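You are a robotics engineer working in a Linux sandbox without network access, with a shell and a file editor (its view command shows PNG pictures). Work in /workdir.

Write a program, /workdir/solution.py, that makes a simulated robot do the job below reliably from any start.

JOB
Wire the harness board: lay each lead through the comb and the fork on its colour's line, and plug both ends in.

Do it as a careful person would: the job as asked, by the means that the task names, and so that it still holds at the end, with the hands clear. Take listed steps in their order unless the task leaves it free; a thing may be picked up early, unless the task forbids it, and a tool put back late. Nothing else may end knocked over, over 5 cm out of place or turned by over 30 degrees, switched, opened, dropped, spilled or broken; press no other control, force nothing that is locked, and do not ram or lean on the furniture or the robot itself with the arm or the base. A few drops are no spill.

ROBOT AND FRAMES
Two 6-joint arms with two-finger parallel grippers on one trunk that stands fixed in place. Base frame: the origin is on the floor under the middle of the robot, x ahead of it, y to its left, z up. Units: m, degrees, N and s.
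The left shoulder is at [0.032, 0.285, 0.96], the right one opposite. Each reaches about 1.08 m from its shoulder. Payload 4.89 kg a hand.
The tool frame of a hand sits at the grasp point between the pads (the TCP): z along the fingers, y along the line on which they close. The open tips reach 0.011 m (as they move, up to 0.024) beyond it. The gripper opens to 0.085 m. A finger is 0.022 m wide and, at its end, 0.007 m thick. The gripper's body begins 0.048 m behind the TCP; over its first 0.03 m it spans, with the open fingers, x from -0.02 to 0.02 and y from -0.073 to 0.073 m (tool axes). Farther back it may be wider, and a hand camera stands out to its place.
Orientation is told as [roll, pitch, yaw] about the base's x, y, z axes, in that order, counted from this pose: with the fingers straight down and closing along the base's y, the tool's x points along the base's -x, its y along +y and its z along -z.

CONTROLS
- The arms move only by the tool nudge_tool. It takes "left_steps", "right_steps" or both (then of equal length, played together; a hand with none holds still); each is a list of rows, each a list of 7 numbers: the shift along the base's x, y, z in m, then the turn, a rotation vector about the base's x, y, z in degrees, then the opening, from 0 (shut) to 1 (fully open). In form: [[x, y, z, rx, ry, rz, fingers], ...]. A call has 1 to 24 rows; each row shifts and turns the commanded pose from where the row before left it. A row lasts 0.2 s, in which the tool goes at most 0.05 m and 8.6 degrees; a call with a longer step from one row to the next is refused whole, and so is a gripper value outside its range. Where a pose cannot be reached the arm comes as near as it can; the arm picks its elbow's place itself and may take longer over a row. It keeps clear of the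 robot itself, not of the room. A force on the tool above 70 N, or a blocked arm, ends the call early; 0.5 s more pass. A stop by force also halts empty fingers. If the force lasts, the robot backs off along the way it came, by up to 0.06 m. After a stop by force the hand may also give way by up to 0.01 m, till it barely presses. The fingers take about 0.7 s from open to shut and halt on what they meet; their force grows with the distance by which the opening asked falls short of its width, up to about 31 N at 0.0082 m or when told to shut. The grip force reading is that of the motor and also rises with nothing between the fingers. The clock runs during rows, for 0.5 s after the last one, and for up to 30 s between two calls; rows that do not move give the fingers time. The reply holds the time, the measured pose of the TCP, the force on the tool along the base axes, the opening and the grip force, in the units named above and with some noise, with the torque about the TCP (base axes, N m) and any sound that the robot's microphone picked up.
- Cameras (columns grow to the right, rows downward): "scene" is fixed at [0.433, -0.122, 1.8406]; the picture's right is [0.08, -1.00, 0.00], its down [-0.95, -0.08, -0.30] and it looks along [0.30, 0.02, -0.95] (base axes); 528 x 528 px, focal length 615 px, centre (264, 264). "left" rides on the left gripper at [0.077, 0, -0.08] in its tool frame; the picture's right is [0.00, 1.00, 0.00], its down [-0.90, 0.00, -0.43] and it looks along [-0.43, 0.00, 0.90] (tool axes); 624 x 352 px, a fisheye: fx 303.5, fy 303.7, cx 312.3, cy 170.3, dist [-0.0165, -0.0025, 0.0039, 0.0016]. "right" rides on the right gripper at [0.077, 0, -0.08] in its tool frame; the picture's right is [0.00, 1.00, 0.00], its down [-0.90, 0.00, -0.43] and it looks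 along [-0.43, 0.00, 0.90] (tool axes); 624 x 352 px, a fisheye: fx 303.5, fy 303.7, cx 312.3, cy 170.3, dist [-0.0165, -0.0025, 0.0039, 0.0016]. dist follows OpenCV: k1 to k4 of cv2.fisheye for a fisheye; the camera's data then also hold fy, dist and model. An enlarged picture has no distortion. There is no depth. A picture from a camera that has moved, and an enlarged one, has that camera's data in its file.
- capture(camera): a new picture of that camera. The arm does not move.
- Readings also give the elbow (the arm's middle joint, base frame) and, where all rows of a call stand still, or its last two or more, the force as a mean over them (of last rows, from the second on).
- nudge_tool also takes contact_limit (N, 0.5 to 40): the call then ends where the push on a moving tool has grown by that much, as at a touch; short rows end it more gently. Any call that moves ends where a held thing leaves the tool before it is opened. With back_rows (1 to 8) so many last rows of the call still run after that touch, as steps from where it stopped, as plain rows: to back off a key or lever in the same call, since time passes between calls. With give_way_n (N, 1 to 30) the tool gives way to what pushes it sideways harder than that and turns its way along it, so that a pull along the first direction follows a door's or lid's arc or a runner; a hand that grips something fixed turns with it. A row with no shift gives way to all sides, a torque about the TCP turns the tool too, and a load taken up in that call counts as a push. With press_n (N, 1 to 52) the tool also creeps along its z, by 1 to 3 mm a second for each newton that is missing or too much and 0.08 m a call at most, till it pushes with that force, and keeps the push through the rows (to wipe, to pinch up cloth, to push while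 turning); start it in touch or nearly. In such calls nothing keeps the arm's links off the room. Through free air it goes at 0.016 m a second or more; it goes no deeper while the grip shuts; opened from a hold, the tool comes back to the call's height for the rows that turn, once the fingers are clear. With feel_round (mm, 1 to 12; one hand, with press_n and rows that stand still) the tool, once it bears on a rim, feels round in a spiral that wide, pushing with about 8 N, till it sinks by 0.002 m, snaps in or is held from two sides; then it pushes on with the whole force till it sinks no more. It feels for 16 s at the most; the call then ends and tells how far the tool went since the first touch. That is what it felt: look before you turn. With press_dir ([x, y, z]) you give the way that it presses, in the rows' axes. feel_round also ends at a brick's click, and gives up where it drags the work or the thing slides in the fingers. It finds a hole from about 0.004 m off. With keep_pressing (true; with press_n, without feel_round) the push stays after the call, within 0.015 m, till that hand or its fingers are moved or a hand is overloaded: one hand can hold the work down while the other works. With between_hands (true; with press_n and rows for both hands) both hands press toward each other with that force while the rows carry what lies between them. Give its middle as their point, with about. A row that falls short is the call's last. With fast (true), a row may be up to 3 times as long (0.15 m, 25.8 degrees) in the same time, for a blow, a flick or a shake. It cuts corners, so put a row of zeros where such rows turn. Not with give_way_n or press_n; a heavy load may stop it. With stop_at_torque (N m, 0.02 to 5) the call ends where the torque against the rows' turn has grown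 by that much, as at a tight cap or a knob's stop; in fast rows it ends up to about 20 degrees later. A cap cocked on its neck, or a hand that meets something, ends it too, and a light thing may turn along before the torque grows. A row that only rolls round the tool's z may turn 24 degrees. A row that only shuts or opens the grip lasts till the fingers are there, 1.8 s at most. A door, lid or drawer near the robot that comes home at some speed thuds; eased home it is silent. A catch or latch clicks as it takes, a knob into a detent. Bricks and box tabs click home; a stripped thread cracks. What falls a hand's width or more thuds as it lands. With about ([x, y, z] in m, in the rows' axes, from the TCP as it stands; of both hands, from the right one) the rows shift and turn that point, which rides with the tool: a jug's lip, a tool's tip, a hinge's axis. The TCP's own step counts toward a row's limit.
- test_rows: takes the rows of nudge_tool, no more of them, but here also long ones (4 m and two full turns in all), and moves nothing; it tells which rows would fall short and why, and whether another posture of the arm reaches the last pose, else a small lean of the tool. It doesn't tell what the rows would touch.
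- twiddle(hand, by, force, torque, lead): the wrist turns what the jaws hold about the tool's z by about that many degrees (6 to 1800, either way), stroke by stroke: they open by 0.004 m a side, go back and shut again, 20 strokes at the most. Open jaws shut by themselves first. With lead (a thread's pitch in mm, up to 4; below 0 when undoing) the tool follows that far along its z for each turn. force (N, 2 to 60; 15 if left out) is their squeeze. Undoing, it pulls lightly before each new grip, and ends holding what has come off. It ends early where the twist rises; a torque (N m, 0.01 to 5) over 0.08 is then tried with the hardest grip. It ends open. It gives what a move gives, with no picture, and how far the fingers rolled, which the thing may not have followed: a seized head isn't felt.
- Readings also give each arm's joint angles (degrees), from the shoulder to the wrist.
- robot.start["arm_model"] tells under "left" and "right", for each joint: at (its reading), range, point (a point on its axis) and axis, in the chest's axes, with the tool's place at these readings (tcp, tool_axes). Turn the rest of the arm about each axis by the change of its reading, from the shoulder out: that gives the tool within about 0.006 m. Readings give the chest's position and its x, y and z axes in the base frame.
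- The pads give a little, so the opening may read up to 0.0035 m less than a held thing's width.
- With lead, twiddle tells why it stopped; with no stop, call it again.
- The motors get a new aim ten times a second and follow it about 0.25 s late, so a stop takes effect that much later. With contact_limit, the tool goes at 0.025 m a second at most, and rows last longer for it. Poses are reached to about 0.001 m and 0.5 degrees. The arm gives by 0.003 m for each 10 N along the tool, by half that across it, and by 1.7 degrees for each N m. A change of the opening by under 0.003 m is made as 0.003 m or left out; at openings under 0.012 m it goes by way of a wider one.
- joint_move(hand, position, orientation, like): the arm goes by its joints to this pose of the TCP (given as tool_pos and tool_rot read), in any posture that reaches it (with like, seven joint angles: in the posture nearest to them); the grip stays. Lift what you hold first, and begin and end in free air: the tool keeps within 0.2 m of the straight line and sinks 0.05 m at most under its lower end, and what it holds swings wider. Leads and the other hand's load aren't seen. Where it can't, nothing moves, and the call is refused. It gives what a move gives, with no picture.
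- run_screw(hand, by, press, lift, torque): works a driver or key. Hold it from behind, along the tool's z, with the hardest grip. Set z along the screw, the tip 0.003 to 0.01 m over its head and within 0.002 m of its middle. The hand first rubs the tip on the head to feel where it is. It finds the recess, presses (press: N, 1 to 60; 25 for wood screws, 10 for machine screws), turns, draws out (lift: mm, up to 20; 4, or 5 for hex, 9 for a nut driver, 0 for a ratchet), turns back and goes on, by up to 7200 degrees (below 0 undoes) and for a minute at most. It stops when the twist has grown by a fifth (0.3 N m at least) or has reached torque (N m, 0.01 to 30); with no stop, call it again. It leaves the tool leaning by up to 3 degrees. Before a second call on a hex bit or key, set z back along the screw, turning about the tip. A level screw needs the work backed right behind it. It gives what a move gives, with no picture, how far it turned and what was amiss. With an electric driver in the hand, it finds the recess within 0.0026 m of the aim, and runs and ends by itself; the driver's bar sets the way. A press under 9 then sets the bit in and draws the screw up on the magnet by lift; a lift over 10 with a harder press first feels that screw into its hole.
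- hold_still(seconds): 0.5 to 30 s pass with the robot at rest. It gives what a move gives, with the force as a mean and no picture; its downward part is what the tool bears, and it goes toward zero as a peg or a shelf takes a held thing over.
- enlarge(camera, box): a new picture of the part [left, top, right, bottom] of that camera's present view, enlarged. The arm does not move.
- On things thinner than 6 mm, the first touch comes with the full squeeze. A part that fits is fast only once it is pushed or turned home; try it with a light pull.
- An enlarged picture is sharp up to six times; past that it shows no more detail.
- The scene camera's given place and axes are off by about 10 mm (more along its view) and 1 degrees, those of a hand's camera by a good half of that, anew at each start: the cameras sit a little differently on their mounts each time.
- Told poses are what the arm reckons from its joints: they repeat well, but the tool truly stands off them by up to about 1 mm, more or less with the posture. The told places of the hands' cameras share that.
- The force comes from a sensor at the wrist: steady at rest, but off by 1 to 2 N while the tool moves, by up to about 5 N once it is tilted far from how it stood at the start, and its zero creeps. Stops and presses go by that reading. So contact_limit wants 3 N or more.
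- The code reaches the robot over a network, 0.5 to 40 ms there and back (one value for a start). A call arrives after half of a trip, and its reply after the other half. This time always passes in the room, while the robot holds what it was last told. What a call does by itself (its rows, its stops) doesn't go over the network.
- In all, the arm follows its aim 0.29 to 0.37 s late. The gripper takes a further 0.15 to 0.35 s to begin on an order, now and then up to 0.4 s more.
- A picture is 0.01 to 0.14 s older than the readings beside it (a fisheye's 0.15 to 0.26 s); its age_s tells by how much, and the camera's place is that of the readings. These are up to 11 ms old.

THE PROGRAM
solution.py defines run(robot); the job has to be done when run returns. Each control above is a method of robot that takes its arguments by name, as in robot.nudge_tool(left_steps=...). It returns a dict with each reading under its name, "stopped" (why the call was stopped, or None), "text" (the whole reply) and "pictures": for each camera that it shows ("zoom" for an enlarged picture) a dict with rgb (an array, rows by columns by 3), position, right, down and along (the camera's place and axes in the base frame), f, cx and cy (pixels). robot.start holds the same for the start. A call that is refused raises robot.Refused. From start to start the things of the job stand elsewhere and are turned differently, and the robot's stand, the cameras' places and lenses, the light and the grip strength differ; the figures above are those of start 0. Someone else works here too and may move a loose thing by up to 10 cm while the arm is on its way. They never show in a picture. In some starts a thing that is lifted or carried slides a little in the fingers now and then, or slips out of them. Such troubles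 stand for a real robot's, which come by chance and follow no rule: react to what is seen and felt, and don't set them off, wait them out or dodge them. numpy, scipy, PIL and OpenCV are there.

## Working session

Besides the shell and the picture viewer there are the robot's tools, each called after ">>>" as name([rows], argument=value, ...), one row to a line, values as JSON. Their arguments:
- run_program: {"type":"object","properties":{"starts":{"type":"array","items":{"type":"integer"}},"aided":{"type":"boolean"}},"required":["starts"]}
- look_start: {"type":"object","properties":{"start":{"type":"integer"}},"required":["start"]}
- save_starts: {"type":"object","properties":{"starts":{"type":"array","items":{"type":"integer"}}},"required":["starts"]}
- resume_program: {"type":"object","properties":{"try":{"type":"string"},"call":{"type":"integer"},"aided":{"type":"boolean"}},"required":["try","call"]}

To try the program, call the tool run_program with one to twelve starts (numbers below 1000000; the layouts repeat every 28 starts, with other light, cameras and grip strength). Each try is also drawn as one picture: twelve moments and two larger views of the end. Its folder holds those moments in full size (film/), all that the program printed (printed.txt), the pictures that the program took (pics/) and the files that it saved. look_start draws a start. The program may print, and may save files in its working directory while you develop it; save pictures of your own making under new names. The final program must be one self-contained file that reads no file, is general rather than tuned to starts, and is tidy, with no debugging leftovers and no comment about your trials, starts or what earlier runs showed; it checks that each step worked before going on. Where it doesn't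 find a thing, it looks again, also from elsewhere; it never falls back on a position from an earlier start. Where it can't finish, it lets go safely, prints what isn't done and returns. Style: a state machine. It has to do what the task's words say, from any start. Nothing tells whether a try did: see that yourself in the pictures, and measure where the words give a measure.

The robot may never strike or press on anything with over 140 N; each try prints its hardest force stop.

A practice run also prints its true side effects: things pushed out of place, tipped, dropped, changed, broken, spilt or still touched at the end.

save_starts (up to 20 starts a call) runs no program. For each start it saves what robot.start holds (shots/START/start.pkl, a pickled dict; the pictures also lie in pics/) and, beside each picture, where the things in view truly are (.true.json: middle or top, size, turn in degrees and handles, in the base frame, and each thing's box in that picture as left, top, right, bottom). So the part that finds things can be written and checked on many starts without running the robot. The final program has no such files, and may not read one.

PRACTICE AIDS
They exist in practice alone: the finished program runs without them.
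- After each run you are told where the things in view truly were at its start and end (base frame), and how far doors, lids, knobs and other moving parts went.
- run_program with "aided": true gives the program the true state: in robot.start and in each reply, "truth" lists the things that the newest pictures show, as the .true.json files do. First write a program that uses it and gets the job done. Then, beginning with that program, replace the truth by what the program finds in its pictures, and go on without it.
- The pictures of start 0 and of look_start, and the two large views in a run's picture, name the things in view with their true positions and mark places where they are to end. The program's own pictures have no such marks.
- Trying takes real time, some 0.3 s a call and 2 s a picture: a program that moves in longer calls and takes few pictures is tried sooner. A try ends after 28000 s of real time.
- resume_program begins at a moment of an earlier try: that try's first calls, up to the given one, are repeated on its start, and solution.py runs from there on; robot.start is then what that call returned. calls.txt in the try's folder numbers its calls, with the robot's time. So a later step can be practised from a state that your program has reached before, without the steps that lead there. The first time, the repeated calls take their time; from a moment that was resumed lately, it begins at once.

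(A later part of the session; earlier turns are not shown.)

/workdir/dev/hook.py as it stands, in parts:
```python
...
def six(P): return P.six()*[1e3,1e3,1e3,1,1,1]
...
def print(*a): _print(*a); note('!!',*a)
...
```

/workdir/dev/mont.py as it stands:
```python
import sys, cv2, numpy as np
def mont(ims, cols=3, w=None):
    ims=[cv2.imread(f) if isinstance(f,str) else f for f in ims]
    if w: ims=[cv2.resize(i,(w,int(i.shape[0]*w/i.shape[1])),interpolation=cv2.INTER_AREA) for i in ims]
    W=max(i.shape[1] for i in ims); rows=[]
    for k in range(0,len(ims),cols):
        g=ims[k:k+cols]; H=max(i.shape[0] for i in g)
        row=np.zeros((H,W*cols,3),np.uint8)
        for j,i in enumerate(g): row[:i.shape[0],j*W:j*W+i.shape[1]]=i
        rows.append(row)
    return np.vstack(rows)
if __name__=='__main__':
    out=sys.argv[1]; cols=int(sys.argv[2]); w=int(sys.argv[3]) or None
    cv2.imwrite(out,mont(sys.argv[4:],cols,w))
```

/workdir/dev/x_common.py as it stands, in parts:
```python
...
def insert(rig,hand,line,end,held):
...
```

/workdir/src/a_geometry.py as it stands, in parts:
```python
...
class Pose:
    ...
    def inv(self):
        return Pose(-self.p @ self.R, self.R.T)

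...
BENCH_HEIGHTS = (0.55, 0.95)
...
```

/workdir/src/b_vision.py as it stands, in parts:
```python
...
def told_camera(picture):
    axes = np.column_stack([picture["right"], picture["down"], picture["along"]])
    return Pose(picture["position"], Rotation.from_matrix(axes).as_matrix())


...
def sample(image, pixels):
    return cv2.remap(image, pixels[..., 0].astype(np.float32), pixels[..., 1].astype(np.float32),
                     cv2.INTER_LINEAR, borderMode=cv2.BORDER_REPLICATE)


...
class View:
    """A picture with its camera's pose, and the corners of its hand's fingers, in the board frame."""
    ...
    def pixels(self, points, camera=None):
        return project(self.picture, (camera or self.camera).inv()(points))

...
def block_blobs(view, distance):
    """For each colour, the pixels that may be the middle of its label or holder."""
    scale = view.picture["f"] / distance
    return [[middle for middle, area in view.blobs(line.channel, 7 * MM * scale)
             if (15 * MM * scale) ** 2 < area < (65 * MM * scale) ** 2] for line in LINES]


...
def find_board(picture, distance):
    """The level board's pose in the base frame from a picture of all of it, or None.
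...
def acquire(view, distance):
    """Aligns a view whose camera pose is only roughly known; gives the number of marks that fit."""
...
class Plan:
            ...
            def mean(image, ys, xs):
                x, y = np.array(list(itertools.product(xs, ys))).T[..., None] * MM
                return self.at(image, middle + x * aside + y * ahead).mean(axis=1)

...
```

```bash
cd /workdir && cat src/e_handling.py
```

```text
# --------------------------------------------------------------------------
# Ways to take a plug and to put it down
# --------------------------------------------------------------------------

GRIP_AXES = np.array([[0.0, -1.0, 0.0], [-1.0, 0.0, 0.0], [0.0, 0.0, -1.0]])
GRASP_GAP = 25 * MM
OPEN_FINGERTIP = 22.8 * MM
MAX_LEAN = 56.0
APPROACH = 16 * MM
HOVER = 85 * MM
HANDS_APART = 0.26
NEAREST_X = -140 * MM


def grasps(plug):
    """Tool poses that take a plug by its flanks so that it can be plugged in, if it lies on a wide face."""
    if abs(plug.R[2, 0]) > math.sin(math.radians(16)):
        return []
    flat = flat_plug(plug.p, bearing(plug.R[:, 1]))
    pitch = math.degrees(math.asin(plug.R[2, 1]))
    return [flat @ Pose(R=turn(tilt * EX)) @ Pose(mm(-ahead, aside, depth), GRIP_AXES).inv()
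            for tilt in ([0.0] if abs(pitch) < 6 else [pitch, pitch / 2])
            for depth in (17.8, 21.0) for ahead in (4, 6.5, 2) for aside in (0, 1.5, -1.5)]


def pinches(plug):
    """(tool pose, width held) of the ways to pick a plug up however it lies.

    Lengthwise, the fingertips rest on the nose and the boot and nip the body's ends;
    that needs no room beside the plug and lets the hand lean far.
    """
    across = min((0, 2), key=lambda axis: abs(plug.R[2, axis]))
    ends = np.vstack([NOSE_CORNERS, BOOT_CORNERS]) @ plug.R.T
    ways = []
    for lean, aside, axis, sign in itertools.product(range(-49, 50, 7), mm(0, 4, -4, 7, -7), (1, across), (1, -1)):
        y = sign * plug.R[:, axis]
        z = turn(lean * y) @ unit(y * y[2] - EZ)
        R = np.column_stack([np.cross(y, z), y, z])
        short = (ends @ -z).max() if axis == 1 else 0.0
        cost = abs(lean) + abs(aside) / MM + abs(yaw_and_lean(R)[0]) / 30
        ways.append((cost, Pose(plug.p - (short + OPEN_FINGERTIP) * z + aside * R[:, 0], R), 2 * BODY_HALF[axis]))
    return [way[1:] for way in sorted(ways, key=lambda way: way[0])]


def releases(spot):
    """Poses on the ground from which a plug comes to lie flat on the spot."""
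    for roll in (0, 180, 22, -22, 158, -158):
        plug = spot @ Pose(R=turn(roll * EY))
        yield plug.shifted((ground_z(spot.p) - plug(BODY_CORNERS)[:, 2].min()) * EZ)


def backed(tool, distance):
    return tool @ Pose(-distance * EZ)


class Room:
    """What one hand can do with one plug among the things on the bench."""

    def __init__(self, rig, hand, relief):
        self.rig, self.hand, self.relief = rig, hand, relief

    def allows(self, tool, gap, spare_reach=5 * MM):
        yaw, lean = yaw_and_lean(tool.R)
        return (abs(yaw) <= MAX_YAW and length(lean) <= MAX_LEAN
                and min(self.rig.slack(self.hand, pose) for pose in (tool, backed(tool, 0.05))) > spare_reach
                and self.relief.clearance(tool(hand_points(gap))) > 0.3 * MM)

    def lookout(self, plug, swing):
        """A pose over the plug from which the camera sees it, from its cord's side unless swung round."""
        yaw = np.clip(bearing(plug.R[:, 1]), -MAX_YAW, MAX_YAW)
        yaw += swing if abs(yaw + swing) <= MAX_YAW else -2 * swing
        for height in HOVER + mm(0, 30, 60, 100, 150):
            tool = self.rig.within_reach(self.hand, Pose(plug.p + height * EZ, attitude(yaw)), plug.p)
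            if self.relief.clearance(tool(hand_points(GRASP_GAP))) > 12 * MM:
                return tool
        raise Trouble("there is no room to look at a plug")

    def grasp(self, plug):
        return next((tool for tool in grasps(plug) if self.allows(tool, GRASP_GAP)), None)

    def spots(self, plug, partner, cord_length, tethered):
        """Places where the plug would lie ready to be grasped, the handiest first.

        The partner is the lead's other plug; unless it is tethered, the cord may drag it.
        """
        usual = 90 * SIDE[self.hand]
        present = bearing(plug.R[:, 1])
        x, y = np.meshgrid(np.arange(NEAREST_X, 0.26, 6 * MM), np.arange(-0.46, 0.46, 12 * MM))
        points = np.column_stack([x.ravel(), y.ravel(), np.zeros(x.size)])
        points[:, 2] = ground_z(points) + BODY_HALF[2]
        ranked = []
        for heading in (present, usual, 0):
            boots = points + flat_plug(np.zeros(3), heading)(BOOT_END)
            slack = cord_length - np.linalg.norm(boots - partner(BOOT_END), axis=1)
            cost = (np.linalg.norm(points - plug.p, axis=1) + 1.5 * np.maximum(0, 12 * MM - slack)
                    + 25 * MM * (points[:, 2] > 0) + (0.4 * abs(heading - present) + 0.3 * abs(heading - usual)) * MM)
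            fair = slack > 50 * MM if tethered else (points[:, 1] - partner.p[1]) * SIDE[self.hand] > HANDS_APART + 0.02
            ranked += [(price, point, heading) for price, point in zip(cost[fair], points[fair])]
        for _, point, heading in sorted(ranked, key=lambda entry: entry[0]):
            spot = flat_plug(point, heading)
            if self.relief.bare(spot) and self.allows(grasps(spot)[0], GRASP_GAP + 8 * MM, 15 * MM):
                yield spot

    def way_to(self, spot, tool, plug, width):
        """Poses that carry the plug, held by this tool pose, over to the spot and down; or None."""
        held = tool.inv() @ plug
        points = np.vstack([hand_points(width), held(PLUG_CORNERS)])
        for release in releases(spot):
            down = release @ held.inv()
            if not self.allows(down, width + 8 * MM):
                continue
            for lift in mm(20, 40, 60, 80, 110):
                a, b = (backed(pose, APPROACH).shifted((lift - APPROACH) * EZ) for pose in (tool, down))
                over = [between(a, b, share) for share in np.linspace(0, 1, 4 + int(length(b.p - a.p) / 0.01))]
                if all(self.relief.clearance(pose(points)) > 8 * MM and self.rig.slack(self.hand, pose) > 0
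                       for pose in over):
                    return [backed(tool, APPROACH), a, b, backed(down, APPROACH), down]
        return None
```

```bash
cd /workdir && cat src/f_machine.py
```

```text
# --------------------------------------------------------------------------
# The state machine
# --------------------------------------------------------------------------

PARKING = [(0.38, 0.50, 1.05), (0.25, 0.62, 1.05)]
END_OF = {"left": "junction", "right": "holder"}
STANDOFF = 24 * MM
PUSH_FORCE = 28.0
CATENARY = 0.55
OVER_PINS, BETWEEN_PINS = 60 * MM, 22 * MM
WATCH_Y, WATCH_Z = 150 * MM, 260 * MM
IN_SLOT = SLOT_PITCH / 2 - MM
MAX_SETBACKS = 8
MAX_STEPS = 500


def plug_at(boot, way, pitch=0.0):
    """The plug with its boot's end at this place and its nose along a level way, raised by pitch."""
    return Pose(boot, turn((bearing(way) - 90) * EZ) @ turn(pitch * EX)) @ Pose(-BOOT_END)


class Wiring:
    """Each state is a method that returns the next state; Trouble leads to recover."""

    def __init__(self, robot):
        self.rig = Rig(robot)
        self.bench = None
        self.line = None
        self.seated = {line: set() for line in LINES}
        self.wired = set()
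        self.setbacks = collections.Counter()
        self.loose = {}
        self.held = {}
        self.awkward = set()
        self.relocations = 0

    def run(self):
        state = self.find_board
        for _ in range(MAX_STEPS):
            try:
                state = state()
            except (Trouble, self.rig.robot.Refused) as trouble:
                self.note(trouble)
                state = self.recover
            if state is None:
                break
        else:
            self.recover()
            self.park()
        missing = [line.name for line in LINES if line not in self.wired]
        print("Not wired: " + ", ".join(missing) if missing else "All four leads are wired.")

    def note(self, setback):
        print(f"{self.line.name if self.line else 'board'}: {setback}")
        self.setbacks[self.line] += 1

    # Moves and looks that several states share

    def move(self, paths, gaps=None, **options):
        """A move that has to go through, with no plug lost on the way."""
        stopped = self.rig.move(paths, gaps, **options)
        if any(self.rig.gap(hand) < 10 * MM for hand in self.held):
            raise Trouble("a plug has slipped out of the fingers")
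        if stopped:
            raise Trouble(stopped)

    def park(self, place=PARKING[0]):
        self.rig.move({hand: [self.rig.board.inv() @ Pose(np.multiply(place, (1, SIDE[hand], 1)), attitude(60 * SIDE[hand]))]
                       for hand in HANDS}, {hand: GRASP_GAP for hand in HANDS}, settle=1)

    def plug_of(self, hand):
        """Where the plug that is this hand's business is now."""
        if hand in self.held:
            return self.rig.tool(hand) @ self.held[hand]
        return self.loose.get(hand) or self.line.seat(END_OF[hand])

    def room(self, hand):
        return Room(self.rig, hand, self.bench.relief(self.line, [plug for other, plug in self.loose.items() if other != hand]))

    def spots(self, hand, room):
        other = HANDS[hand == "left"]
        spots = room.spots(self.plug_of(hand), self.plug_of(other), self.line.cord_length, other not in self.loose)
        return itertools.islice(spots, 60)

    def holding(self, hand, plug):
        """The tool pose that puts the held plug there, leaned if the arm needs it."""
        return self.rig.within_reach(hand, plug @ self.held[hand].inv(), plug(BOOT_END))

    def trailing(self, corners, height):
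        """The right hand's pose from which the cord hangs in a flat catenary.

        The cord runs from a plug's boot over the corners, and passes the last one at this height.
        """
        legs = np.diff(level(np.array(corners)), axis=0)
        distance, way = np.linalg.norm(legs, axis=1).sum(), unit(legs[-1])
        first = (height - corners[0][2]) / distance - distance / CATENARY / 2
        last = math.asinh(self.line.cord_length / CATENARY + math.sinh(first))
        boot = (level(corners[-1]) + (CATENARY * (last - first) - distance) * way
                + (corners[0][2] + CATENARY * (math.cosh(last) - math.cosh(first))) * EZ)
        return self.holding("right", plug_at(boot, way, min(25.0, math.degrees(math.atan(math.sinh(last))))))

    def descend(self, tools):
        """Lowers the fingers the last bit, stopping at a touch."""
        self.rig.move({hand: [tool] for hand, tool in tools.items()}, step=3 * MM, contact_limit=3.5)
        if any(length(self.rig.tool(hand).p - tool.p) > 6 * MM for hand, tool in tools.items()):
            raise Trouble("something is in the fingers' way")

    def shut(self, plugs, width):
        """Shuts each hand on its plug."""
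        self.rig.grip(plugs, 0.0)
        gripped = [hand for hand in plugs if abs(self.rig.gap(hand) - width) < 2.5 * MM]
        for hand in gripped:
            self.held[hand] = self.rig.tool(hand).inv() @ plugs[hand]
            self.loose.pop(hand, None)
        if len(gripped) < len(plugs):
            raise Trouble("the fingers have missed a plug")

    def let_go(self, hand, gap):
        """Opens the fingers and lifts them clear."""
        self.rig.grip([hand], gap)
        self.held.pop(hand, None)
        self.lift_clear(hand)

    def lift_clear(self, hand):
        clear = backed(self.rig.tool(hand), 25 * MM)
        self.rig.go(hand, clear, self.rig.within_reach(hand, clear.shifted(max(0.0, HOVER - clear.p[2]) * EZ)))

    def put_down(self, hand, room, way):
        """Sets the plug down and opens as wide as there is room, since its cord may turn it."""
        self.move({hand: way[:-1]}, step=25 * MM)
        self.rig.go(hand, way[-1].shifted(-1.5 * MM * EZ), step=3 * MM, contact_limit=3.5)
        plug, width = self.plug_of(hand), round(self.rig.gap(hand), 3)
        self.let_go(hand, next((gap for gap in width + mm(24, 18, 12) if room.allows(way[-1], gap)), width + 8 * MM))
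        self.loose[hand] = flat_plug(plug.p, bearing(plug.R[:, 1]))

    def look_at_hold(self, hand):
        """Measures how the plug sits in the fingers; gives the view that showed it."""
        tool = self.rig.tool(hand)
        plug = tool @ self.held[hand]
        view = self.rig.enlarge(hand, plug(10 * MM * EY), 75 * MM)
        starts = [plug @ Pose(mm(0, ahead, -lower), turn(pitch * EX))
                  for pitch in (0, 20, -20) for ahead, lower in ((0, 0), (5, 0), (-5, 0), (0, 4))]
        plug, share = best_plug_fit(view, self.line.channel, starts, spread(mm(0.7, 4, 4), (10, 0.4, 0.4)), tool)
        if share < 0.55:
            raise Trouble("the plug does not sit properly in the fingers")
        self.held[hand] = tool.inv() @ plug
        return view

    def plug_in(self, hand):
        """Pushes the plug home from the standoff; another plug in hand goes along."""
        seat = self.line.seat(END_OF[hand])
        inward = seat.R[:, 1]
        followers = {other: self.rig.tool(other).shifted(STANDOFF * inward) for other in self.held if other != hand}

        def at(depth):
            return {name: [pose.shifted(depth * inward)] for name, pose in {hand: home, **followers}.items()}

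        for _ in range(4):
            view = self.look_at_hold(hand)
            seen = view.camera.inv() @ self.rig.tool(hand)
            if align_view(view, mm(2.4, 1.5, 0.8, 0.5), spread(1.5 * MM, 0.1)) < 20:
                raise Trouble("the socket cannot be made out")
            home = seat @ (view.camera @ seen @ self.held[hand]).inv() @ self.rig.tool(hand)
            if not self.room(hand).allows(home, 2 * BODY_HALF[0], 0.0):
                raise Trouble("the plug has slid too far in the fingers")
            if length(at(-STANDOFF)[hand][0].p - self.rig.tool(hand).p) < 5 * MM:
                self.move(at(-13 * MM), settle=2)
                idle = self.rig.force(hand) @ inward
                self.rig.move(at(14 * MM), step=2 * MM, loaded=True, contact_limit=PUSH_FORCE)
                depth = (self.rig.tool(hand).p - home.p) @ inward
                if depth > -1.5 * MM:
                    self.move(at(depth - 3 * MM), settle=3, loaded=True)
                    if self.rig.force(hand) @ inward - idle > 2.5:
                        self.move(at(depth - 1.2 * MM))
                        self.seated[self.line].add(END_OF[hand])
                        return self.let_go(hand, 27 * MM)
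            self.move(at(-STANDOFF), step=10 * MM, settle=2)
        raise Trouble(f"the plug does not go home in the {END_OF[hand]}")

    @staticmethod
    def watching(x, y=WATCH_Y):
        """The left hand's pose whose camera looks down the board from over this place."""
        R = attitude(90, -45 * EX)
        return Pose(np.array([x, y, WATCH_Z]) - R @ CAMERA_MOUNT.p, R)

    def lay(self, corners):
        """Sights the cord over the last corner, a slot, and lowers it in; tells whether it went in.

        The cord is stiff and wavy, so the hand's aim is corrected by what the other hand's camera sees.
        """
        *before, gate = corners
        ways = unit(np.diff(level(np.array(corners)), axis=0))
        camera = self.watching(*(gate - min(0.115, WATCH_Y - gate[1]) * ways[-1])[:2])
        aim, wanted = gate.copy(), 6 * MM * (ways[-1] - ways[0])[0]

        def offset(*heights):
            self.move({"left": [camera] * len(heights),
                       "right": [self.trailing([*before, aim], height) for height in heights]}, step=25 * MM, settle=2)
            view = self.rig.enlarge("left", gate + heights[-1] * EZ, 0.11)
            return cord_offset(view, self.line.channel, gate, heights[-1])

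        for _ in range(10):
            seen = offset(OVER_PINS)
            if seen is None:
                break
            aim -= np.clip(1.2 * (seen - wanted), -18 * MM, 18 * MM) * EX
            if abs(seen - wanted) < 4 * MM:
                seen = offset(OVER_PINS, BETWEEN_PINS)
                if seen is None or abs(seen) < IN_SLOT:
                    return seen is not None
                self.move({"right": [self.trailing([*before, aim], OVER_PINS)]}, step=25 * MM)
                wanted -= math.copysign(5 * MM, seen)
                aim -= math.copysign(6 * MM, seen) * EX
        return False

    def lay_again(self, why):
        self.note(why)
        if self.setbacks[self.line] % 3 == 0:
            return self.recover
        return self.lay_comb

    def strays(self, lines):
        """Those of the lines whose cord, seen from two sides, does not lie in both of its slots."""
        gates = [(line, gate) for line in lines for gate in (line.comb, line.fork)]
        middle = np.mean([gate for _, gate in gates], axis=0)
        sights = []
        for x in middle[0] + mm(45, -45):
            self.move({"left": [self.watching(x)]}, settle=2)
            view = self.rig.enlarge("left", middle, 0.2)
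            sights.append((view.camera.p, [cord_offset(view, line.channel, gate, CORD_RADIUS) for line, gate in gates]))
        (a, offsets_a), (b, offsets_b) = sights
        strays = set()
        for (line, gate), offset_a, offset_b in zip(gates, offsets_a, offsets_b):
            if offset_a is None or offset_b is None:
                strays.add(line)
                continue
            share = (a[0] - b[0]) / (a[0] - b[0] - offset_a + offset_b)
            cord = a + share * (gate + (offset_a, 0.0, CORD_RADIUS) - a)
            if abs(cord[0] - gate[0]) > IN_SLOT or cord[2] > PIN_HEIGHT / 2:
                strays.add(line)
        return strays

    # States

    def find_board(self):
        """Finds the board roughly, with whichever camera shows all of it."""
        self.line = None
        for place in PARKING:
            self.park(place)
            picture = self.rig.robot.capture(camera="scene")["pictures"]["scene"]
            distance = (picture["position"][2] - np.mean(BENCH_HEIGHTS)) / -picture["along"][2]
            board = find_board(picture, distance)
            if board is not None:
                view = View(picture, board.inv() @ told_camera(picture))
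                if acquire(view, distance) > 140:
                    self.rig.board, self.overview = board, view
                    return self.calibrate
        raise Trouble("the board is not to be seen")

    def calibrate(self):
        """Looks at the board from several sides to learn its exact pose and the cameras' errors."""
        rig, shots = self.rig, []
        targets = {"left": mm(0, 215, 10), "right": mm(0, -225, 10)}
        for yaw, lean, distance in ((90, (0, 0), 0.32), (90, (-28, 0), 0.27), (10, (0, -25), 0.25), (-50, (0, -5), 0.26)):
            self.move({hand: [rig.within_reach(hand, looking_at(targets[hand], distance, attitude(
                yaw * SIDE[hand], (lean[0] * SIDE[hand], lean[1], 0))), targets[hand])] for hand in HANDS},
                {hand: FULL_GAP for hand in HANDS}, settle=2)
            for hand in HANDS:
                view = rig.enlarge(hand, targets[hand], 0.3)
                if acquire(view, distance) > 60:
                    mount = rig.told(hand) @ CAMERA_MOUNT
                    shots.append((hand, mount, view.camera @ told_camera(view.picture).inv() @ mount))
            if shots:
                rig.board, mount_errors, _ = solve_mounts(rig.board, shots)
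                rig.mount_error.update(mount_errors)
        if any(sum(shot[0] == hand for shot in shots) < 2 for hand in HANDS):
            raise Trouble("the hands' cameras do not make out the board")
        rig.scene_error = rig.board @ self.overview.camera @ told_camera(self.overview.picture).inv()
        return self.survey

    def survey(self):
        """Maps the bench and chooses the next lead: one that is begun, else the topmost and nearest."""
        self.line, self.loose, self.relocations = None, {}, 0
        todo = [line for line in LINES if line not in self.wired and self.setbacks[line] < MAX_SETBACKS]
        if not todo:
            return self.inspect
        self.park()
        views = [self.rig.enlarge("scene", mm(x, y, 0), 0.42) for x in (200, -100) for y in (400, 0, -400)]
        self.bench = bench = Bench(views, self.seated)
        found = [line for line in todo if bench.plugs[line]]
        if not found:
            self.setbacks.update(todo)
            raise Trouble("no loose lead is to be seen")
        self.line = min(found, key=lambda line: (not self.seated[line], bench.burden(line) + 0.2 * self.setbacks[line],
                                                 max(plug.p[0] for plug in bench.plugs[line])))
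        self.loose = dict(zip([hand for hand in HANDS if END_OF[hand] not in self.seated[self.line]], bench.plugs[self.line]))
        return self.look

    def look(self):
        """Hovers over the lead's loose plugs and measures them closely."""
        hands = list(self.loose)
        crowded = len(hands) == 2 and self.loose["left"].p[1] - self.loose["right"].p[1] < HANDS_APART
        if crowded:
            hands = ["left" if self.loose["left"].p[1] + self.loose["right"].p[1] > 0 else "right"]
        rooms = {hand: self.room(hand) for hand in hands}
        unseen = list(hands)
        for swing in (0, 40, -40):
            self.move({hand: [rooms[hand].lookout(self.loose[hand], swing)] for hand in unseen},
                      {hand: GRASP_GAP for hand in unseen}, settle=2)
            for hand in list(unseen):
                guess = self.loose[hand]
                plug = locate_plug(self.rig.enlarge(hand, guess.p, 0.09), self.line.channel, guess)
                if plug is not None and length(plug.p - guess.p) > 15 * MM:
                    raise Trouble("the lead has moved")
                if plug is not None:
                    self.loose[hand] = plug
                    unseen.remove(hand)
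            if not unseen:
                self.awkward = {hand for hand in hands if crowded or rooms[hand].grasp(self.loose[hand]) is None}
                return self.relocate if self.awkward else self.grasp
        raise Trouble("a plug is not where it was")

    def relocate(self):
        """Moves a plug that cannot be grasped as it lies to a spot where it can."""
        self.relocations += 1
        if self.relocations > 4:
            raise Trouble("a plug does not stay where it is put")
        hand = max(self.awkward, key=lambda hand: self.loose[hand].p[0])
        plug, room = self.loose[hand], self.room(hand)
        holds = [(tool, width) for tool, width in pinches(plug) if room.allows(tool, width + 6 * MM)][:24]
        plans = ((tool, width, room.way_to(spot, tool, plug, width)) for spot in self.spots(hand, room) for tool, width in holds)
        tool, width, way = next((plan for plan in plans if plan[2]), (None, None, None))
        if way is None:
            raise Trouble("a plug lies where it cannot be taken")
        self.move({hand: [backed(tool, APPROACH).shifted(40 * MM * EZ), backed(tool, APPROACH)]}, {hand: width + 6 * MM})
        self.descend({hand: backed(tool, -2 * MM)})
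        self.shut({hand: plug}, width)
        self.put_down(hand, room, way)
        return self.look

    def grasp(self):
        tools = {hand: self.room(hand).grasp(plug) for hand, plug in self.loose.items()}
        self.move({hand: [backed(tool, 55 * MM), backed(tool, APPROACH)] for hand, tool in tools.items()}, settle=1)
        self.descend(tools)
        self.shut(dict(self.loose), 2 * BODY_HALF[0])
        self.move({hand: [self.rig.tool(hand).shifted(45 * MM * EZ)] for hand in tools}, contact_limit=10, settle=1)
        return self.carry if "left" in tools else self.lay_comb

    def carry(self):
        """Lifts the lead clear by both plugs and brings it before the junction, hanging over its comb slot."""
        line = self.line
        for hand in HANDS:
            self.look_at_hold(hand)
        left, right = (self.plug_of(hand)(BOOT_END) for hand in HANDS)
        ready = line.seat("junction").shifted(-STANDOFF * EY)
        along, way = unit(level(right - left)), unit(level(line.comb - ready(BOOT_END)))
        span = line.cord_length - 12 * MM
        middle = np.array([((left[0] + right[0]) / 2 + ready.p[0]) / 2, (left[1] + right[1]) / 2, 0.13])
        self.move({hand: [self.holding(hand, plug_at(middle - SIDE[hand] * along * span / 2, -SIDE[hand] * along))]
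                   for hand in HANDS}, contact_limit=10)
        above = ready.shifted(0.11 * EZ)
        self.move({"left": [self.holding("left", plug) for plug in (above, ready)],
                   "right": [self.holding("right", plug_at(above(BOOT_END) + span * unit(way + 0.25 * EZ), way, 20)),
                             self.trailing([ready(BOOT_END), line.comb - STANDOFF * EY], OVER_PINS + 10 * MM)]}, step=30 * MM, settle=2)
        return self.plug_junction

    def plug_junction(self):
        self.plug_in("left")
        return self.lay_comb

    def lay_comb(self):
        self.look_at_hold("right")
        tool = self.rig.tool("right")
        if tool.p[2] < 0.1:
            self.move({"right": [tool.shifted(25 * MM * EZ + 5 * MM * EY)]}, contact_limit=10)
        if not self.lay([self.line.seat("junction")(BOOT_END), self.line.comb]):
            return self.lay_again("the cord does not drop into the comb")
        return self.lay_fork

    def lay_fork(self):
        if not self.lay([self.line.seat("junction")(BOOT_END), self.line.comb, self.line.fork]):
            return self.lay_again("the cord does not drop into the fork")
        return self.lay_slack

    def lay_slack(self):
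        """Brings the plug before its holder by way of one side, so that the spare cord lies down flat."""
        line = self.line
        free = line.cord_length - length(line.comb - line.seat("junction")(BOOT_END)) - length(line.fork - line.comb)
        way = unit(line.fork - line.comb)
        ready = line.seat("holder").shifted(STANDOFF * EY)
        plugs = [plug_at(line.fork + (free - 24 * MM) * way + 60 * MM * EZ, way, 10),
                 ready.shifted(mm(30 * np.sign(way[0]), -12, 22))]
        self.move({"right": [self.holding("right", plug) for plug in plugs] + [ready @ self.held["right"].inv()]},
                  step=20 * MM, settle=2)
        if self.strays([line]):
            return self.lay_again("the cord has come out of a slot")
        return self.plug_holder

    def plug_holder(self):
        self.plug_in("right")
        self.wired.add(self.line)
        return self.survey

    def inspect(self):
        self.park()
        if self.wired:
            self.wired -= self.strays(self.wired)
        self.park()
        return None

    def recover(self):
        """Puts down whatever is held and lifts the hands clear."""
        for hand in HANDS:
            if hand in self.held and self.rig.gap(hand) < 1.5 * MM:
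                self.loose[hand] = self.plug_of(hand)
                del self.held[hand]
        for hand in HANDS:
            try:
                if hand in self.held:
                    room, tool, plug = self.room(hand), self.rig.tool(hand), self.plug_of(hand)
                    ways = (room.way_to(spot, tool, plug, self.rig.gap(hand)) for spot in self.spots(hand, room))
                    way = next(filter(None, ways), None)
                    if way:
                        self.put_down(hand, room, way)
                        continue
            except Trouble as trouble:
                print(f"while putting a plug down: {trouble}")
            self.rig.go(hand, backed(self.rig.tool(hand), 12 * MM))
            self.let_go(hand, max(self.rig.gap(hand), GRASP_GAP))
        if self.setbacks[None] >= MAX_SETBACKS:
            self.park()
            return None
        return self.survey if self.bench else self.find_board


def run(robot):
    Wiring(robot).run()
```

```bash
cd /workdir && cat dev/hook.py dev/mk.sh dev/s.sh dev/v.py dev/b.py dev/lib.py dev/ed.py; ls dev runs; ls runs/017_start10 runs/017_start10/pics; cat shots/3/pics/*scene*.true.json 2>/dev/null | head -c 3000; ls shots/3 shots/3/*
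```

```text
import pickle as _pk, time as _time, traceback as _tb, glob as _glob, os as _os
np.set_printoptions(precision=1,suppress=True,linewidth=200)
def six(P): return P.six()*[1e3,1e3,1e3,1,1,1]
_out=open('out.txt','w'); _print=print
def note(*a): _print(*a,file=_out,flush=True)
def print(*a): _print(*a); note('!!',*a)
class Rec:
    def __init__(s, robot, n=0):
        s._r=robot; s.start=robot.start; s.Refused=robot.Refused; s.n=n; s.clock=0; _os.makedirs('log',exist_ok=True)
    def __getattr__(s, name):
        f=getattr(s._r,name)
        def g(**kw):
            r=f(**kw); s.n+=1; s.clock=r.get('clock',s.clock)
            if name=='nudge_tool' and (r['stopped'] or r.get('heard')): note('     n%d'%s.n,(r['stopped'] or '')[:90],'|',r.get('heard'))
            return r
        return g
STATES=['find_board','calibrate','survey','look','relocate','grasp','carry','plug_junction','lay_comb','lay_fork','lay_slack','plug_holder','inspect','recover','unplug','scout']
def vdump(v): return (v.picture,v.camera.six(),v.fingers)
def vload(t): return View(t[0],Pose.of(t[1]),t[2])
_enl=Rig.enlarge
def _enlarge(s,name,point,width):
    v=_enl(s,name,point,width); v.n=s.robot.n
    _pk.dump((name,vdump(v),{h:s.tool(h).six() for h in HANDS}),open('log/v%03d.pkl'%v.n,'wb')); return v
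Rig.enlarge=_enlarge
_Bench=Bench.__init__
def _bench(s,views,seated):
    _Bench(s,views,seated); s.src=([_os.path.abspath('log/v%03d.pkl'%v.n) for v in views],{l.name:sorted(e) for l,e in seated.items()})
    note('   bench',{l.name:([np.r_[p.p[:2]*1e3,bearing(p.R[:,1])].round().astype(int).tolist() for p in s.plugs[l]],round(s.burden(l),1)) for l in LINES if s.plugs[l]})
Bench.__init__=_bench
def _enc(x):
    if isinstance(x,Pose): return ('P',x.six())
    if isinstance(x,Line): return ('L',x.name)
    if isinstance(x,Bench): return ('B',x.src)
    if isinstance(x,View): return ('V',vdump(x))
    if isinstance(x,collections.Counter): return ('C',[(_enc(k),v) for k,v in x.items()])
    if isinstance(x,dict): return ('D',[(_enc(k),_enc(v)) for k,v in x.items()])
    if isinstance(x,set): return ('S',[_enc(k) for k in x])
    if isinstance(x,list): return ('A',[_enc(k) for k in x])
    return ('R',x)
def _dec(t):
    k,x=t; L={l.name:l for l in LINES}
    if k=='P': return Pose.of(x)
    if k=='L': return L[x]
    if k=='V': return vload(x)
    if k=='B':
        b=Bench.__new__(Bench); _Bench(b,[vload(_pk.load(open(f,'rb'))[1]) for f in x[0]],{L[n]:set(e) for n,e in x[1].items()}); b.src=x; return b
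    if k=='C': return collections.Counter({_dec(a):b for a,b in x})
    if k=='D': return {_dec(a):_dec(b) for a,b in x}
    if k=='S': return {_dec(a) for a in x}
    if k=='A': return [_dec(a) for a in x]
    return x
RIGKEYS=('board','scene_error','mount_error','aim','opening','lens_on_tool')
def _wrap_state(name):
    f=getattr(Wiring,name)
    def g(s):
        n=s.rig.robot.n; note('== n%d t%.0f %s %s'%(n,s.rig.robot.clock,name,s.line.name if s.line else ''))
        _pk.dump((name,_enc({k:v for k,v in s.__dict__.items() if k not in('rig','overview')}),_enc({k:getattr(s.rig,k) for k in RIGKEYS}),s.start_file),open('log/s%03d.pkl'%n,'wb'))
        if sum(s.setbacks.values())>=ABORT or s.rig.robot.clock>TMAX or STOP(name,s): note('ABORT'); raise Abort()
        return f(s)
    setattr(Wiring,name,g)
def _spy(owner,name,fmt):
    f=owner[name] if isinstance(owner,dict) else getattr(owner,name)
    def g(*a,**k):
        r=f(*a,**k); note('    ',name,fmt(r,*a)); return r
    if isinstance(owner,dict): owner[name]=g
    else: setattr(owner,name,g)
_spy(globals(),'best_plug_fit',lambda r,v,c,st,sg,tool=None:'n%d %s share %.2f'%(v.n,six(r[0]) if tool is None else six(Pose((0,0,0),GRIP_AXES).inv()@tool.inv()@r[0]),r[1]))
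_spy(globals(),'cord_offset',lambda r,v,c,g,h:'n%d ch%d y%.0f %s'%(v.n,c,g[1]*1e3,None if r is None else round(r*1e3,1)))
_spy(globals(),'solve_mounts',lambda r,b,s:'%d shots %s worst %.1f'%(len(s),six(r[0]),r[2]))
_mv=Rig.move
def _move(s,paths,gaps=None,**k):
    r=_mv(s,paths,gaps,**k)
    if VERBOSE: note('       mv n%d'%s.robot.n,*['%s %s err %s F %s gap %.1f'%(h[0],s.tool(h).p*1e3,(s.tool(h).p-paths[h][-1].p)*1e3,s.force(h),s.gap(h)*1e3) for h in paths])
    return r
Rig.move=_move
class Abort(BaseException): pass
ABORT=3; TMAX=700; STOP=lambda name,w: False
VERBOSE=True; RESUME=None; MAIN=None
def run(robot):
    for name in STATES:
        if hasattr(Wiring,name): _wrap_state(name)
    try:
        if RESUME:
            name,st,rg,sf=_pk.load(open('/workdir/runs/%s/log/s%03d.pkl'%RESUME,'rb'))
            robot=Rec(robot,RESUME[1]); first=_pk.load(open(sf,'rb')); robot.start={**first,**{k:v for k,v in robot.start.items() if k!='pictures'}}
            w=Wiring(robot); w.__dict__.update(_dec(st)); w.rig.__dict__.update(_dec(rg)); w.start_file=sf
            w.find_board,real=(lambda: (w.__dict__.pop('find_board'),getattr(w,name))[1]),None
        else:
            robot=Rec(robot); w=Wiring(robot); w.start_file=_os.path.abspath('log/start.pkl'); _pk.dump(robot.start,open(w.start_file,'wb'))
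        MAIN(w) if MAIN else w.run()
        note('end n%d t%.0f cpu %.0f'%(robot.n,robot.clock,_time.process_time()))
    except Abort: pass
    except Exception:
        note(_tb.format_exc()); raise
#!/bin/bash
cd /workdir; cat src/*.py dev/hook.py > solution.py; for x in "$@"; do if [ -f "$x" ]; then cat "$x" >> solution.py; else echo "$x" >> solution.py; fi; done; python3 -m py_compile solution.py && python3 -m pyflakes solution.py 2>/dev/null | head
#!/bin/bash
# compact log of runs
for d in /workdir/runs/$1*/; do echo "#### $(basename $d)"; grep -v '  mv n\|solve_mounts\|best_plug_fit\|force on the tool changed' $d/out.txt | awk '/cord_offset/{printf " %s:%s", $2,$5; next} /^==/{printf "%s%s %s %s", ($4=="survey"?"\n":" | "), $2,$3,$4; if($4=="look")printf " %s",$5; next} /bench/{next} /\| snap/{next} {printf "\n%s\n",$0}' | cut -c1-900; echo; done
"""v.py RUNDIR COLS WIDTH n n n  -> view/a.png"""
import sys,pickle,cv2,glob
sys.path.insert(0,'/workdir/dev')
from mont import mont
d=glob.glob('/workdir/runs/'+sys.argv[1]+'*')[0]; ims=[]
for n in sys.argv[4:]:
    name,(pic,cam,fing),tools=pickle.load(open(d+'/log/v%03d.pkl'%int(n),'rb'))
    im=pic['rgb'][...,::-1].copy(); cv2.putText(im,n,(4,40),0,1.4,(255,0,255),3); ims.append(im)
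cv2.imwrite('/workdir/view/a.png',mont(ims,int(sys.argv[2]),int(sys.argv[3]) or None))
"""b.py RUNDIR COLS WIDTH n n n (n = first tile) -> plans"""
import sys; sys.path.insert(0,'/workdir/dev')
from lib import *
d=glob.glob('/workdir/runs/'+sys.argv[1]+'*')[0]; ims=[]
for n in map(int,sys.argv[4:]):
    vs=[]
    for k in range(n-5,n+1):
        name,(pic,cam,f),tools=pickle.load(open(f'{d}/log/v{k:03d}.pkl','rb')); vs.append(View(pic,Pose.of(cam),f))
    plan=Plan(vs,mm(-200,-520),mm(330,520),.007)
    for v in vs: v.hidden=lambda v=v: np.zeros(v.rgb.shape[:2],np.uint8)
    plan=Plan(vs,mm(-200,-520),mm(330,520),.007)
    im=plan.rgb[::-1,::-1,::-1].copy(); cv2.putText(im,str(n),(4,40),0,1.4,(255,0,255),3); ims.append(im)
cv2.imwrite('/workdir/view/a.png',mont(ims,int(sys.argv[2]),int(sys.argv[3]) or None))
import glob
for _f in sorted(glob.glob('/workdir/src/*.py')): exec(compile(open(_f).read(),_f,'exec'))
import sys, pickle, json
sys.path.insert(0,'/workdir/dev')
from mont import mont
np.set_printoptions(precision=2,suppress=True,linewidth=200)
def sub(p,a,b,n=1):
    s=open(p).read(); assert s.count(a)>=1,(p,a); open(p,'w').write(s.replace(a,b) if n==0 else s.replace(a,b,n))
def cut(p,a,b,new):
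    s=open(p).read(); i=s.index(a); j=s.index(b,i); open(p,'w').write(s[:i]+new+s[j:])
G='src/a_geometry.py'; V='src/b_vision.py'; R='src/c_rig.py'; B='src/d_bench.py'; H='src/e_handling.py'; M='src/f_machine.py'; D='dev/hook.py'
dev:
b.py
ba0.pkl
ba0.py
ba1.pkl
ba1.py
base.py
boards.pkl
e1.py
e2.py
e3.py
ed.py
hook.py
lib.py
mk.sh
mont.py
ov.py
pics.py
rec.py
replay.py
s.sh
show.py
snaps.py
state.pkl
state13.pkl
state3.pkl
t1.py
t2.py
t3.py
v.py
x1.py
x2.py
x3.py
x4.py
x5.py
x_common.py

runs:
003_start0
004_start0
005_start0
006_start0
007_start0
008_start0
009_start13
009_start15
009_start2
009_start3
009_start5
009_start9
010_start13
011_start13
012_start13
013_start13
014_start13
015_start0
016_start0
016_start3
016_start5
017_start0
017_start10
017_start13
017_start22
017_start3
017_start5
runs/017_start10:
calls.txt
film
film.png
log
out.txt
pics
printed.txt
solution.py

runs/017_start10/pics:
000_left.json
000_left.png
000_right.json
000_right.png
000_scene.json
000_scene.png
002_scene.json
002_scene.png
004_scene.json
004_scene.png
013_scene.json
013_scene.png
015_scene.json
015_scene.png
024_scene.json
024_scene.png
026_scene.json
026_scene.png
{"time_s": 0.0, "things": [{"name": "sensor lead", "centre": [1.022, 0.003, 0.745], "corners": [[1.078, 0.216, 0.748], [1.078, 0.216, 0.748], [0.978, -0.21, 0.747], [0.978, -0.21, 0.747]], "top_z": 0.748, "box": [187, 119, 303, 282]}, {"name": "lead plug", "centre": [1.082, 0.236, 0.747], "size": [0.018, 0.014, 0.046], "yaw": -10.0, "tilt": 89, "foot_top_z": [0.74, 0.755], "box": [175, 105, 190, 121]}, {"name": "lead plug", "centre": [0.979, -0.231, 0.747], "size": [0.018, 0.014, 0.046], "yaw": -176.0, "tilt": 90, "foot_top_z": [0.74, 0.754], "box": [302, 280, 328, 302]}, {"name": "sensor lead", "centre": [1.013, -0.065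, 0.743], "corners": [[1.023, -0.322, 0.747], [1.006, 0.193, 0.747], [1.006, 0.193, 0.747], [1.023, -0.322, 0.747]], "top_z": 0.747, "box": [164, 142, 377, 310]}, {"name": "lead plug", "centre": [1.008, 0.214, 0.747], "size": [0.018, 0.014, 0.046], "yaw": -7.0, "tilt": 90, "foot_top_z": [0.74, 0.754], "box": [150, 127, 166, 144]}, {"name": "lead plug", "centre": [1.016, -0.342, 0.747], "size": [0.018, 0.014, 0.046], "yaw": 162.0, "tilt": 90, "foot_top_z": [0.74, 0.754], "box": [375, 309, 396, 337]}, {"name": "sensor lead", "centre": [0.963, -0.082, 0.743], "corners": [[0.972, -0.343, 0.747], [0.954, 0.179, 0.747], [0.954, 0.179, 0.747], [0.972, -0.343, 0.747]], "top_z": 0.747, "box": [145, 159, 363, 339]}, {"name": "lead plug", "centre": [0.953, 0.2, 0.747], "size": [0.018, 0.014, 0.046], "yaw": 2.0, "tilt": 90, "foot_top_z": [0.74, 0.754], "box": [128, 145, 147, 161]}, {"name": "lead plug", "centre": [0.973, -0.364, 0.747], "size": [0.018, 0.014, 0.046], "yaw": -178.0, "tilt": 90, "foot_top_z": [0.74, 0.754], "box": [362, 337, 390, 362]}, {"name": "sensor lead", "centre": [0.719, -0.122, 0.743], "corners": [[0.724, 0.102, 0.747], [0.724, 0.102, 0.747], [0.713, -0.345, 0.747], [0.713, -0.345, 0.747]], "top_z": 0.747, "box": [126, 326, 227, 451]}, {"name": "lead plug", "centre": [0.724, 0.123, 0.747], "size": [0.018, 0.014, 0.046], "yaw": -1.0, "tilt": 90, "foot_top_z": [0.74, 0.754]}, {"name": "lead plug", "centre": [0.713, -0.366, 0.747], "size": [0.018, 0.014, 0.046], "yaw": 179.0, "tilt": 90, "foot_top_z": [0.74, 0.754], "box": [225, 449, 252, 481]}]}shots/3/start.pkl

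shots/3:
pics
start.pkl

shots/3/pics:
000_left.json
000_left.png
000_left.true.json
000_right.json
000_right.png
000_right.true.json
000_scene.json
000_scene.png
000_scene.true.json
```

View /workdir/runs/017_start10/pics/002_scene.png

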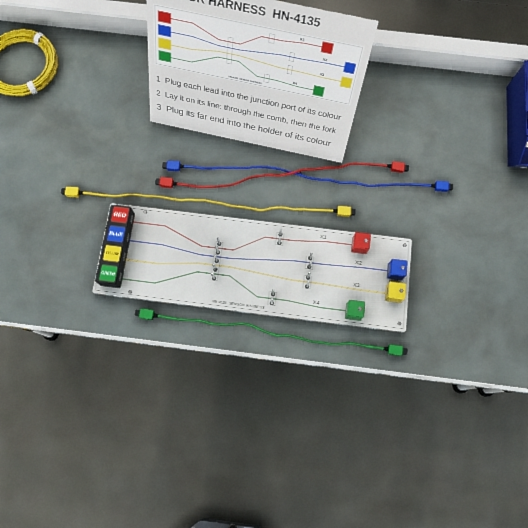

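View /workdir/runs/017_start3/film.png

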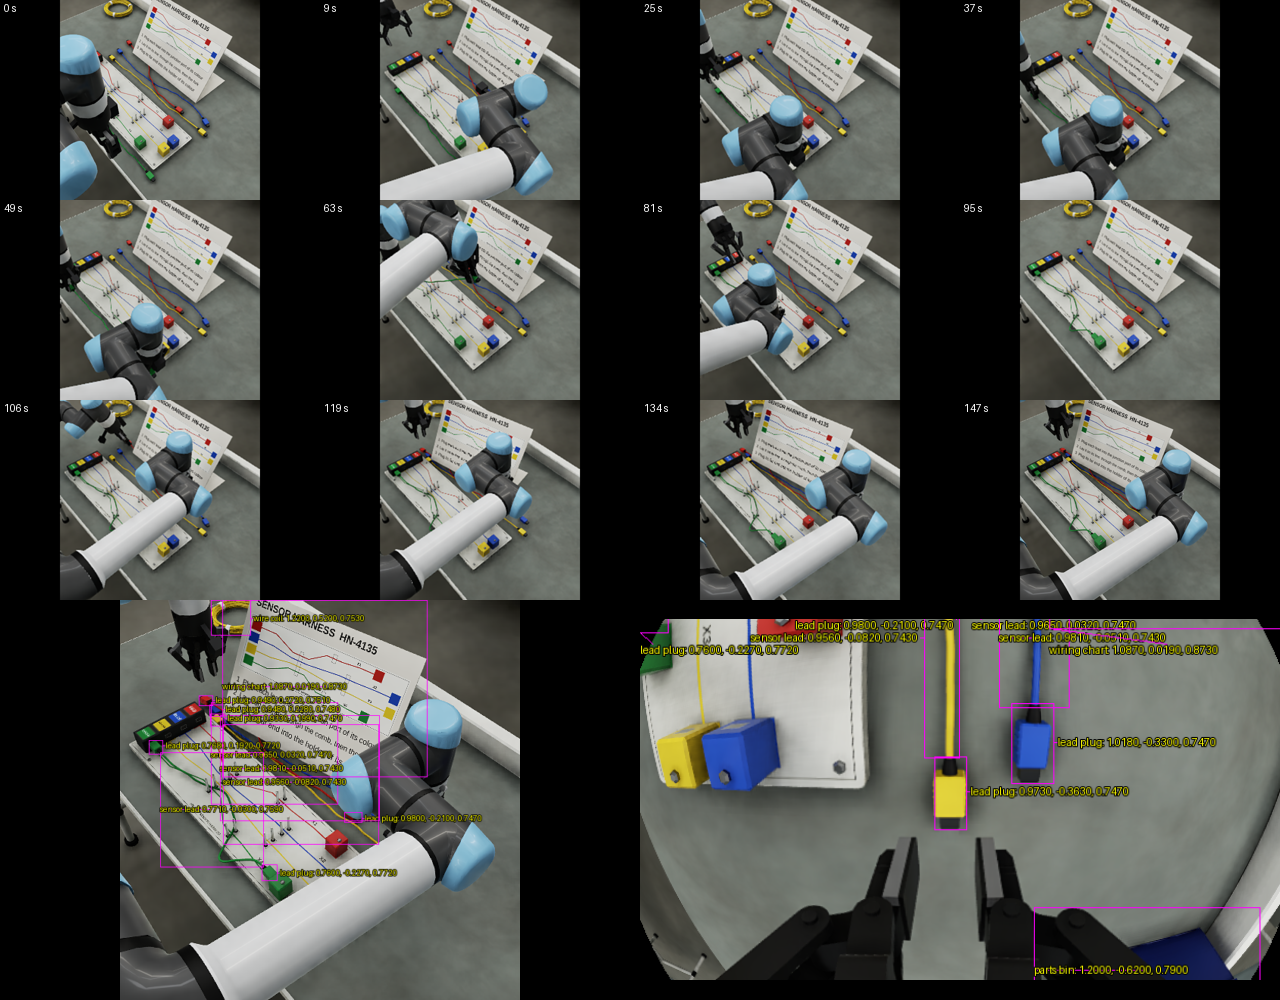

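```bash
cd /workdir && cat > dev/t4.py <<'EOF'
import sys; sys.path.insert(0,'/workdir/dev')
from lib import *
def load(p):
    j=json.load(open(p+'.json')); j['rgb']=cv2.imread(p+'.png')[...,::-1].copy(); return j
for n in ('002','004'):
    pic=load('/workdir/runs/017_start10/pics/%s_scene'%n)
    print({k:v for k,v in pic.items() if k!='rgb'})
    distance=(pic["position"][2]-np.mean(BENCH_HEIGHTS))/-pic["along"][2]
    v=View(pic,told_camera(pic)); print(distance,block_blobs(v,distance))
    b=find_board(pic,distance); print(b and b.six())
    if b:
        view=View(pic,b.inv()@told_camera(pic)); print(acquire(view,distance))
EOF
python3 dev/t4.py; cat runs/017_start10/out.txt | head -30
```

```text
{'position': [0.5533, -0.0518, 1.8546], 'right': [0.1123, -0.9937, 0.0], 'down': [-0.9625, -0.1088, -0.2484], 'along': [0.2468, 0.0279, -0.9687], 'f': 575.4, 'cx': 264.0, 'cy': 264.0, 'age_s': 0.072}
1.1402911117993186 [[array([163.98,  16.63]), array([326.5 ,  47.22]), array([397.62, 166.58]), array([166.29, 182.1 ]), array([119.59, 214.43]), array([360.96, 242.28])], [array([163.97,  30.08]), array([349. ,  67.5]), array([173.2 , 165.37]), array([441.62, 185.93]), array([115.84, 233.62]), array([397.31, 268.9 ])], [array([163.98,  43.13]), array([345.26,  81.9 ]), array([13.41, 89.51]), array([ 72.24, 191.51]), array([343.11, 210.57]), array([111.94, 253.01]), array([395.56, 291.21])], [array([107.68, 272.83]), array([355.28, 309.49]), array([146.26, 313.48]), array([394.62, 349.44])]]
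[ 0.86 -0.05  0.92 -0.    0.   15.46]
107
{'position': [0.5533, -0.0518, 1.8546], 'right': [0.1123, -0.9937, 0.0], 'down': [-0.9625, -0.1088, -0.2484], 'along': [0.2468, 0.0279, -0.9687], 'f': 575.4, 'cx': 264.0, 'cy': 264.0, 'age_s': 0.04}
1.1402911117993186 [[array([163.98,  16.63]), array([326.5 ,  47.22]), array([397.62, 166.58]), array([166.11, 181.94]), array([119.56, 214.42]), array([360.91, 242.29])], [array([163.97,  30.08]), array([349. ,  67.5]), array([173.15, 165.3 ]), array([441.67, 185.86]), array([115.88, 233.51]), array([397.34, 268.73])], [array([16.2 , 37.11]), array([46.62, 63.64]), array([163.98,  43.13]), array([345.26,  81.9 ]), array([13.4 , 89.45]), array([ 72.18, 191.46]), array([343.11, 210.57]), array([111.88, 252.99]), array([395.62, 291.29])], [array([107.67, 272.83]), array([355.28, 309.49]), array([146.26, 313.48]), array([394.59, 349.5 ])]]
[ 0.86 -0.05  0.92 -0.    0.   15.44]
110
== n0 t0 find_board 
       mv n1 l [ 380.   499.9 1049.2] err [ 0.  -0.1 -0.8] F [-0.1  0.  -0.3] gap 25.5 r [ 379.8 -499.  1050.3] err [-0.2  1.   0.3] F [-0.1  0.3  0.1] gap 24.9
       mv n3 l [ 250.3  619.6 1050.7] err [ 0.3 -0.4  0.7] F [-0.2 -0.6  0.3] gap 25.5 r [ 250.1 -620.3 1050.2] err [ 0.1 -0.3  0.2] F [0.2 0.  0.3] gap 24.9
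!! board: the board is not to be seen
== n4 t5 recover 
       mv n5 l [ 250.1  619.7 1062.3] err [-0.2  0.1 -0.4] F [-0.3 -0.8 -0.5] gap 25.5
       mv n6 l [ 250.1  619.7 1062.3] err [0. 0. 0.] F [-0.4 -0.8 -0.1] gap 25.5
       mv n7 l [ 250.1  619.7 1087. ] err [ 0.   0.  -0.3] F [-0.7  0.   0. ] gap 25.5
       mv n8 r [ 249.9 -620.3 1061.8] err [-0.3  0.1 -0.3] F [-0.2 -0.1  0.1] gap 24.9
       mv n9 r [ 249.9 -620.4 1061.8] err [ 0.  -0.1  0. ] F [-0.1 -0.2  0.2] gap 24.9
       mv n10 r [ 250.3 -620.2 1086.9] err [0.3 0.2 0.1] F [ 0.   0.1 -0.1] gap 24.9
== n10 t10 find_board 
       mv n11 l [ 380.3  500.3 1050.9] err [0.3 0.3 0.9] F [-0.9  0.1  0. ] gap 25.5 r [ 379.6 -499.5 1050. ] err [-0.4  0.5  0. ] F [-0.3 -0.1  0.7] gap 24.9
       mv n13 l [ 249.   619.6 1050. ] err [-1.  -0.4  0. ] F [ 0.  -0.3  0.3] gap 25.5 r [ 250.6 -619.6 1050.2] err [0.6 0.4 0.2] F [-0.1  0.1 -0.1] gap 24.9
!! board: the board is not to be seen
== n14 t14 recover 
       mv n15 l [ 249.3  619.4 1061.8] err [ 0.4 -0.2 -0.2] F [-0.3 -0.5 -0.4] gap 25.5
       mv n16 l [ 249.3  619.5 1061.7] err [ 0.   0.1 -0.1] F [-0.2 -0.4 -0.2] gap 25.5
       mv n17 l [ 249.3  619.6 1086.7] err [0.1 0.1 0. ] F [-0.5 -0.3 -0.4] gap 25.5
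       mv n18 r [ 250.5 -619.7 1062.1] err [-0.2 -0.1 -0.1] F [0.  0.6 0.1] gap 24.9
       mv n19 r [ 250.5 -619.7 1062.1] err [0. 0. 0.] F [-0.2  0.1  0.2] gap 24.9
       mv n20 r [ 250.4 -619.8 1086.8] err [-0.1 -0.1 -0.3] F [-0.2 -0.1 -0.1] gap 24.9
== n20 t20 find_board 
       mv n21 l [ 380.5  500.5 1049.6] err [ 0.5  0.5 -0.4] F [-0.3 -0.4  0.3] gap 25.5 r [ 380.2 -500.5 1050.8] err [ 0.2 -0.5  0.8] F [-0.1 -0.5  0.5] gap 24.9
       mv n23 l [ 249.4  619.9 1050.6] err [-0.6 -0.1  0.6] F [-0.6 -0.4  0. ] gap 25.5 r [ 249.4 -619.7 1049.5] err [-0.6  0.3 -0.5] F [ 0.1 -0.4  0.9] gap 24.9
!! board: the board is not to be seen
== n24 t23 recover 
ABORT
```

```bash
cd /workdir && cat > dev/t5.py <<'EOF'
import sys; sys.path.insert(0,'/workdir/dev')
from lib import *
ims=[]
for s in range(28):
    st=pickle.load(open(f'/workdir/shots/{s}/start.pkl','rb')); pic=st['pictures']['scene']
    v=View(pic,told_camera(pic))
    x,y=np.meshgrid(np.arange(1.22,0.9,-.002),np.arange(.42,-.46,-.002),indexing='ij')
    P=np.dstack([x,y,np.full_like(x,.744)])
    im=sample(v.rgb,v.pixels(P))[...,::-1].copy(); cv2.putText(im,str(s),(4,24),0,.8,(255,0,255),2); ims.append(im)
cv2.imwrite('/workdir/view/a.png',mont(ims,4,None))
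EOF
python3 dev/t5.py; ls runs/017_start3/film
```

```text
00_0s.png
01_9s.png
02_25s.png
03_37s.png
04_49s.png
05_63s.png
06_81s.png
07_95s.png
08_106s.png
09_119s.png
10_134s.png
11_147s.png
```

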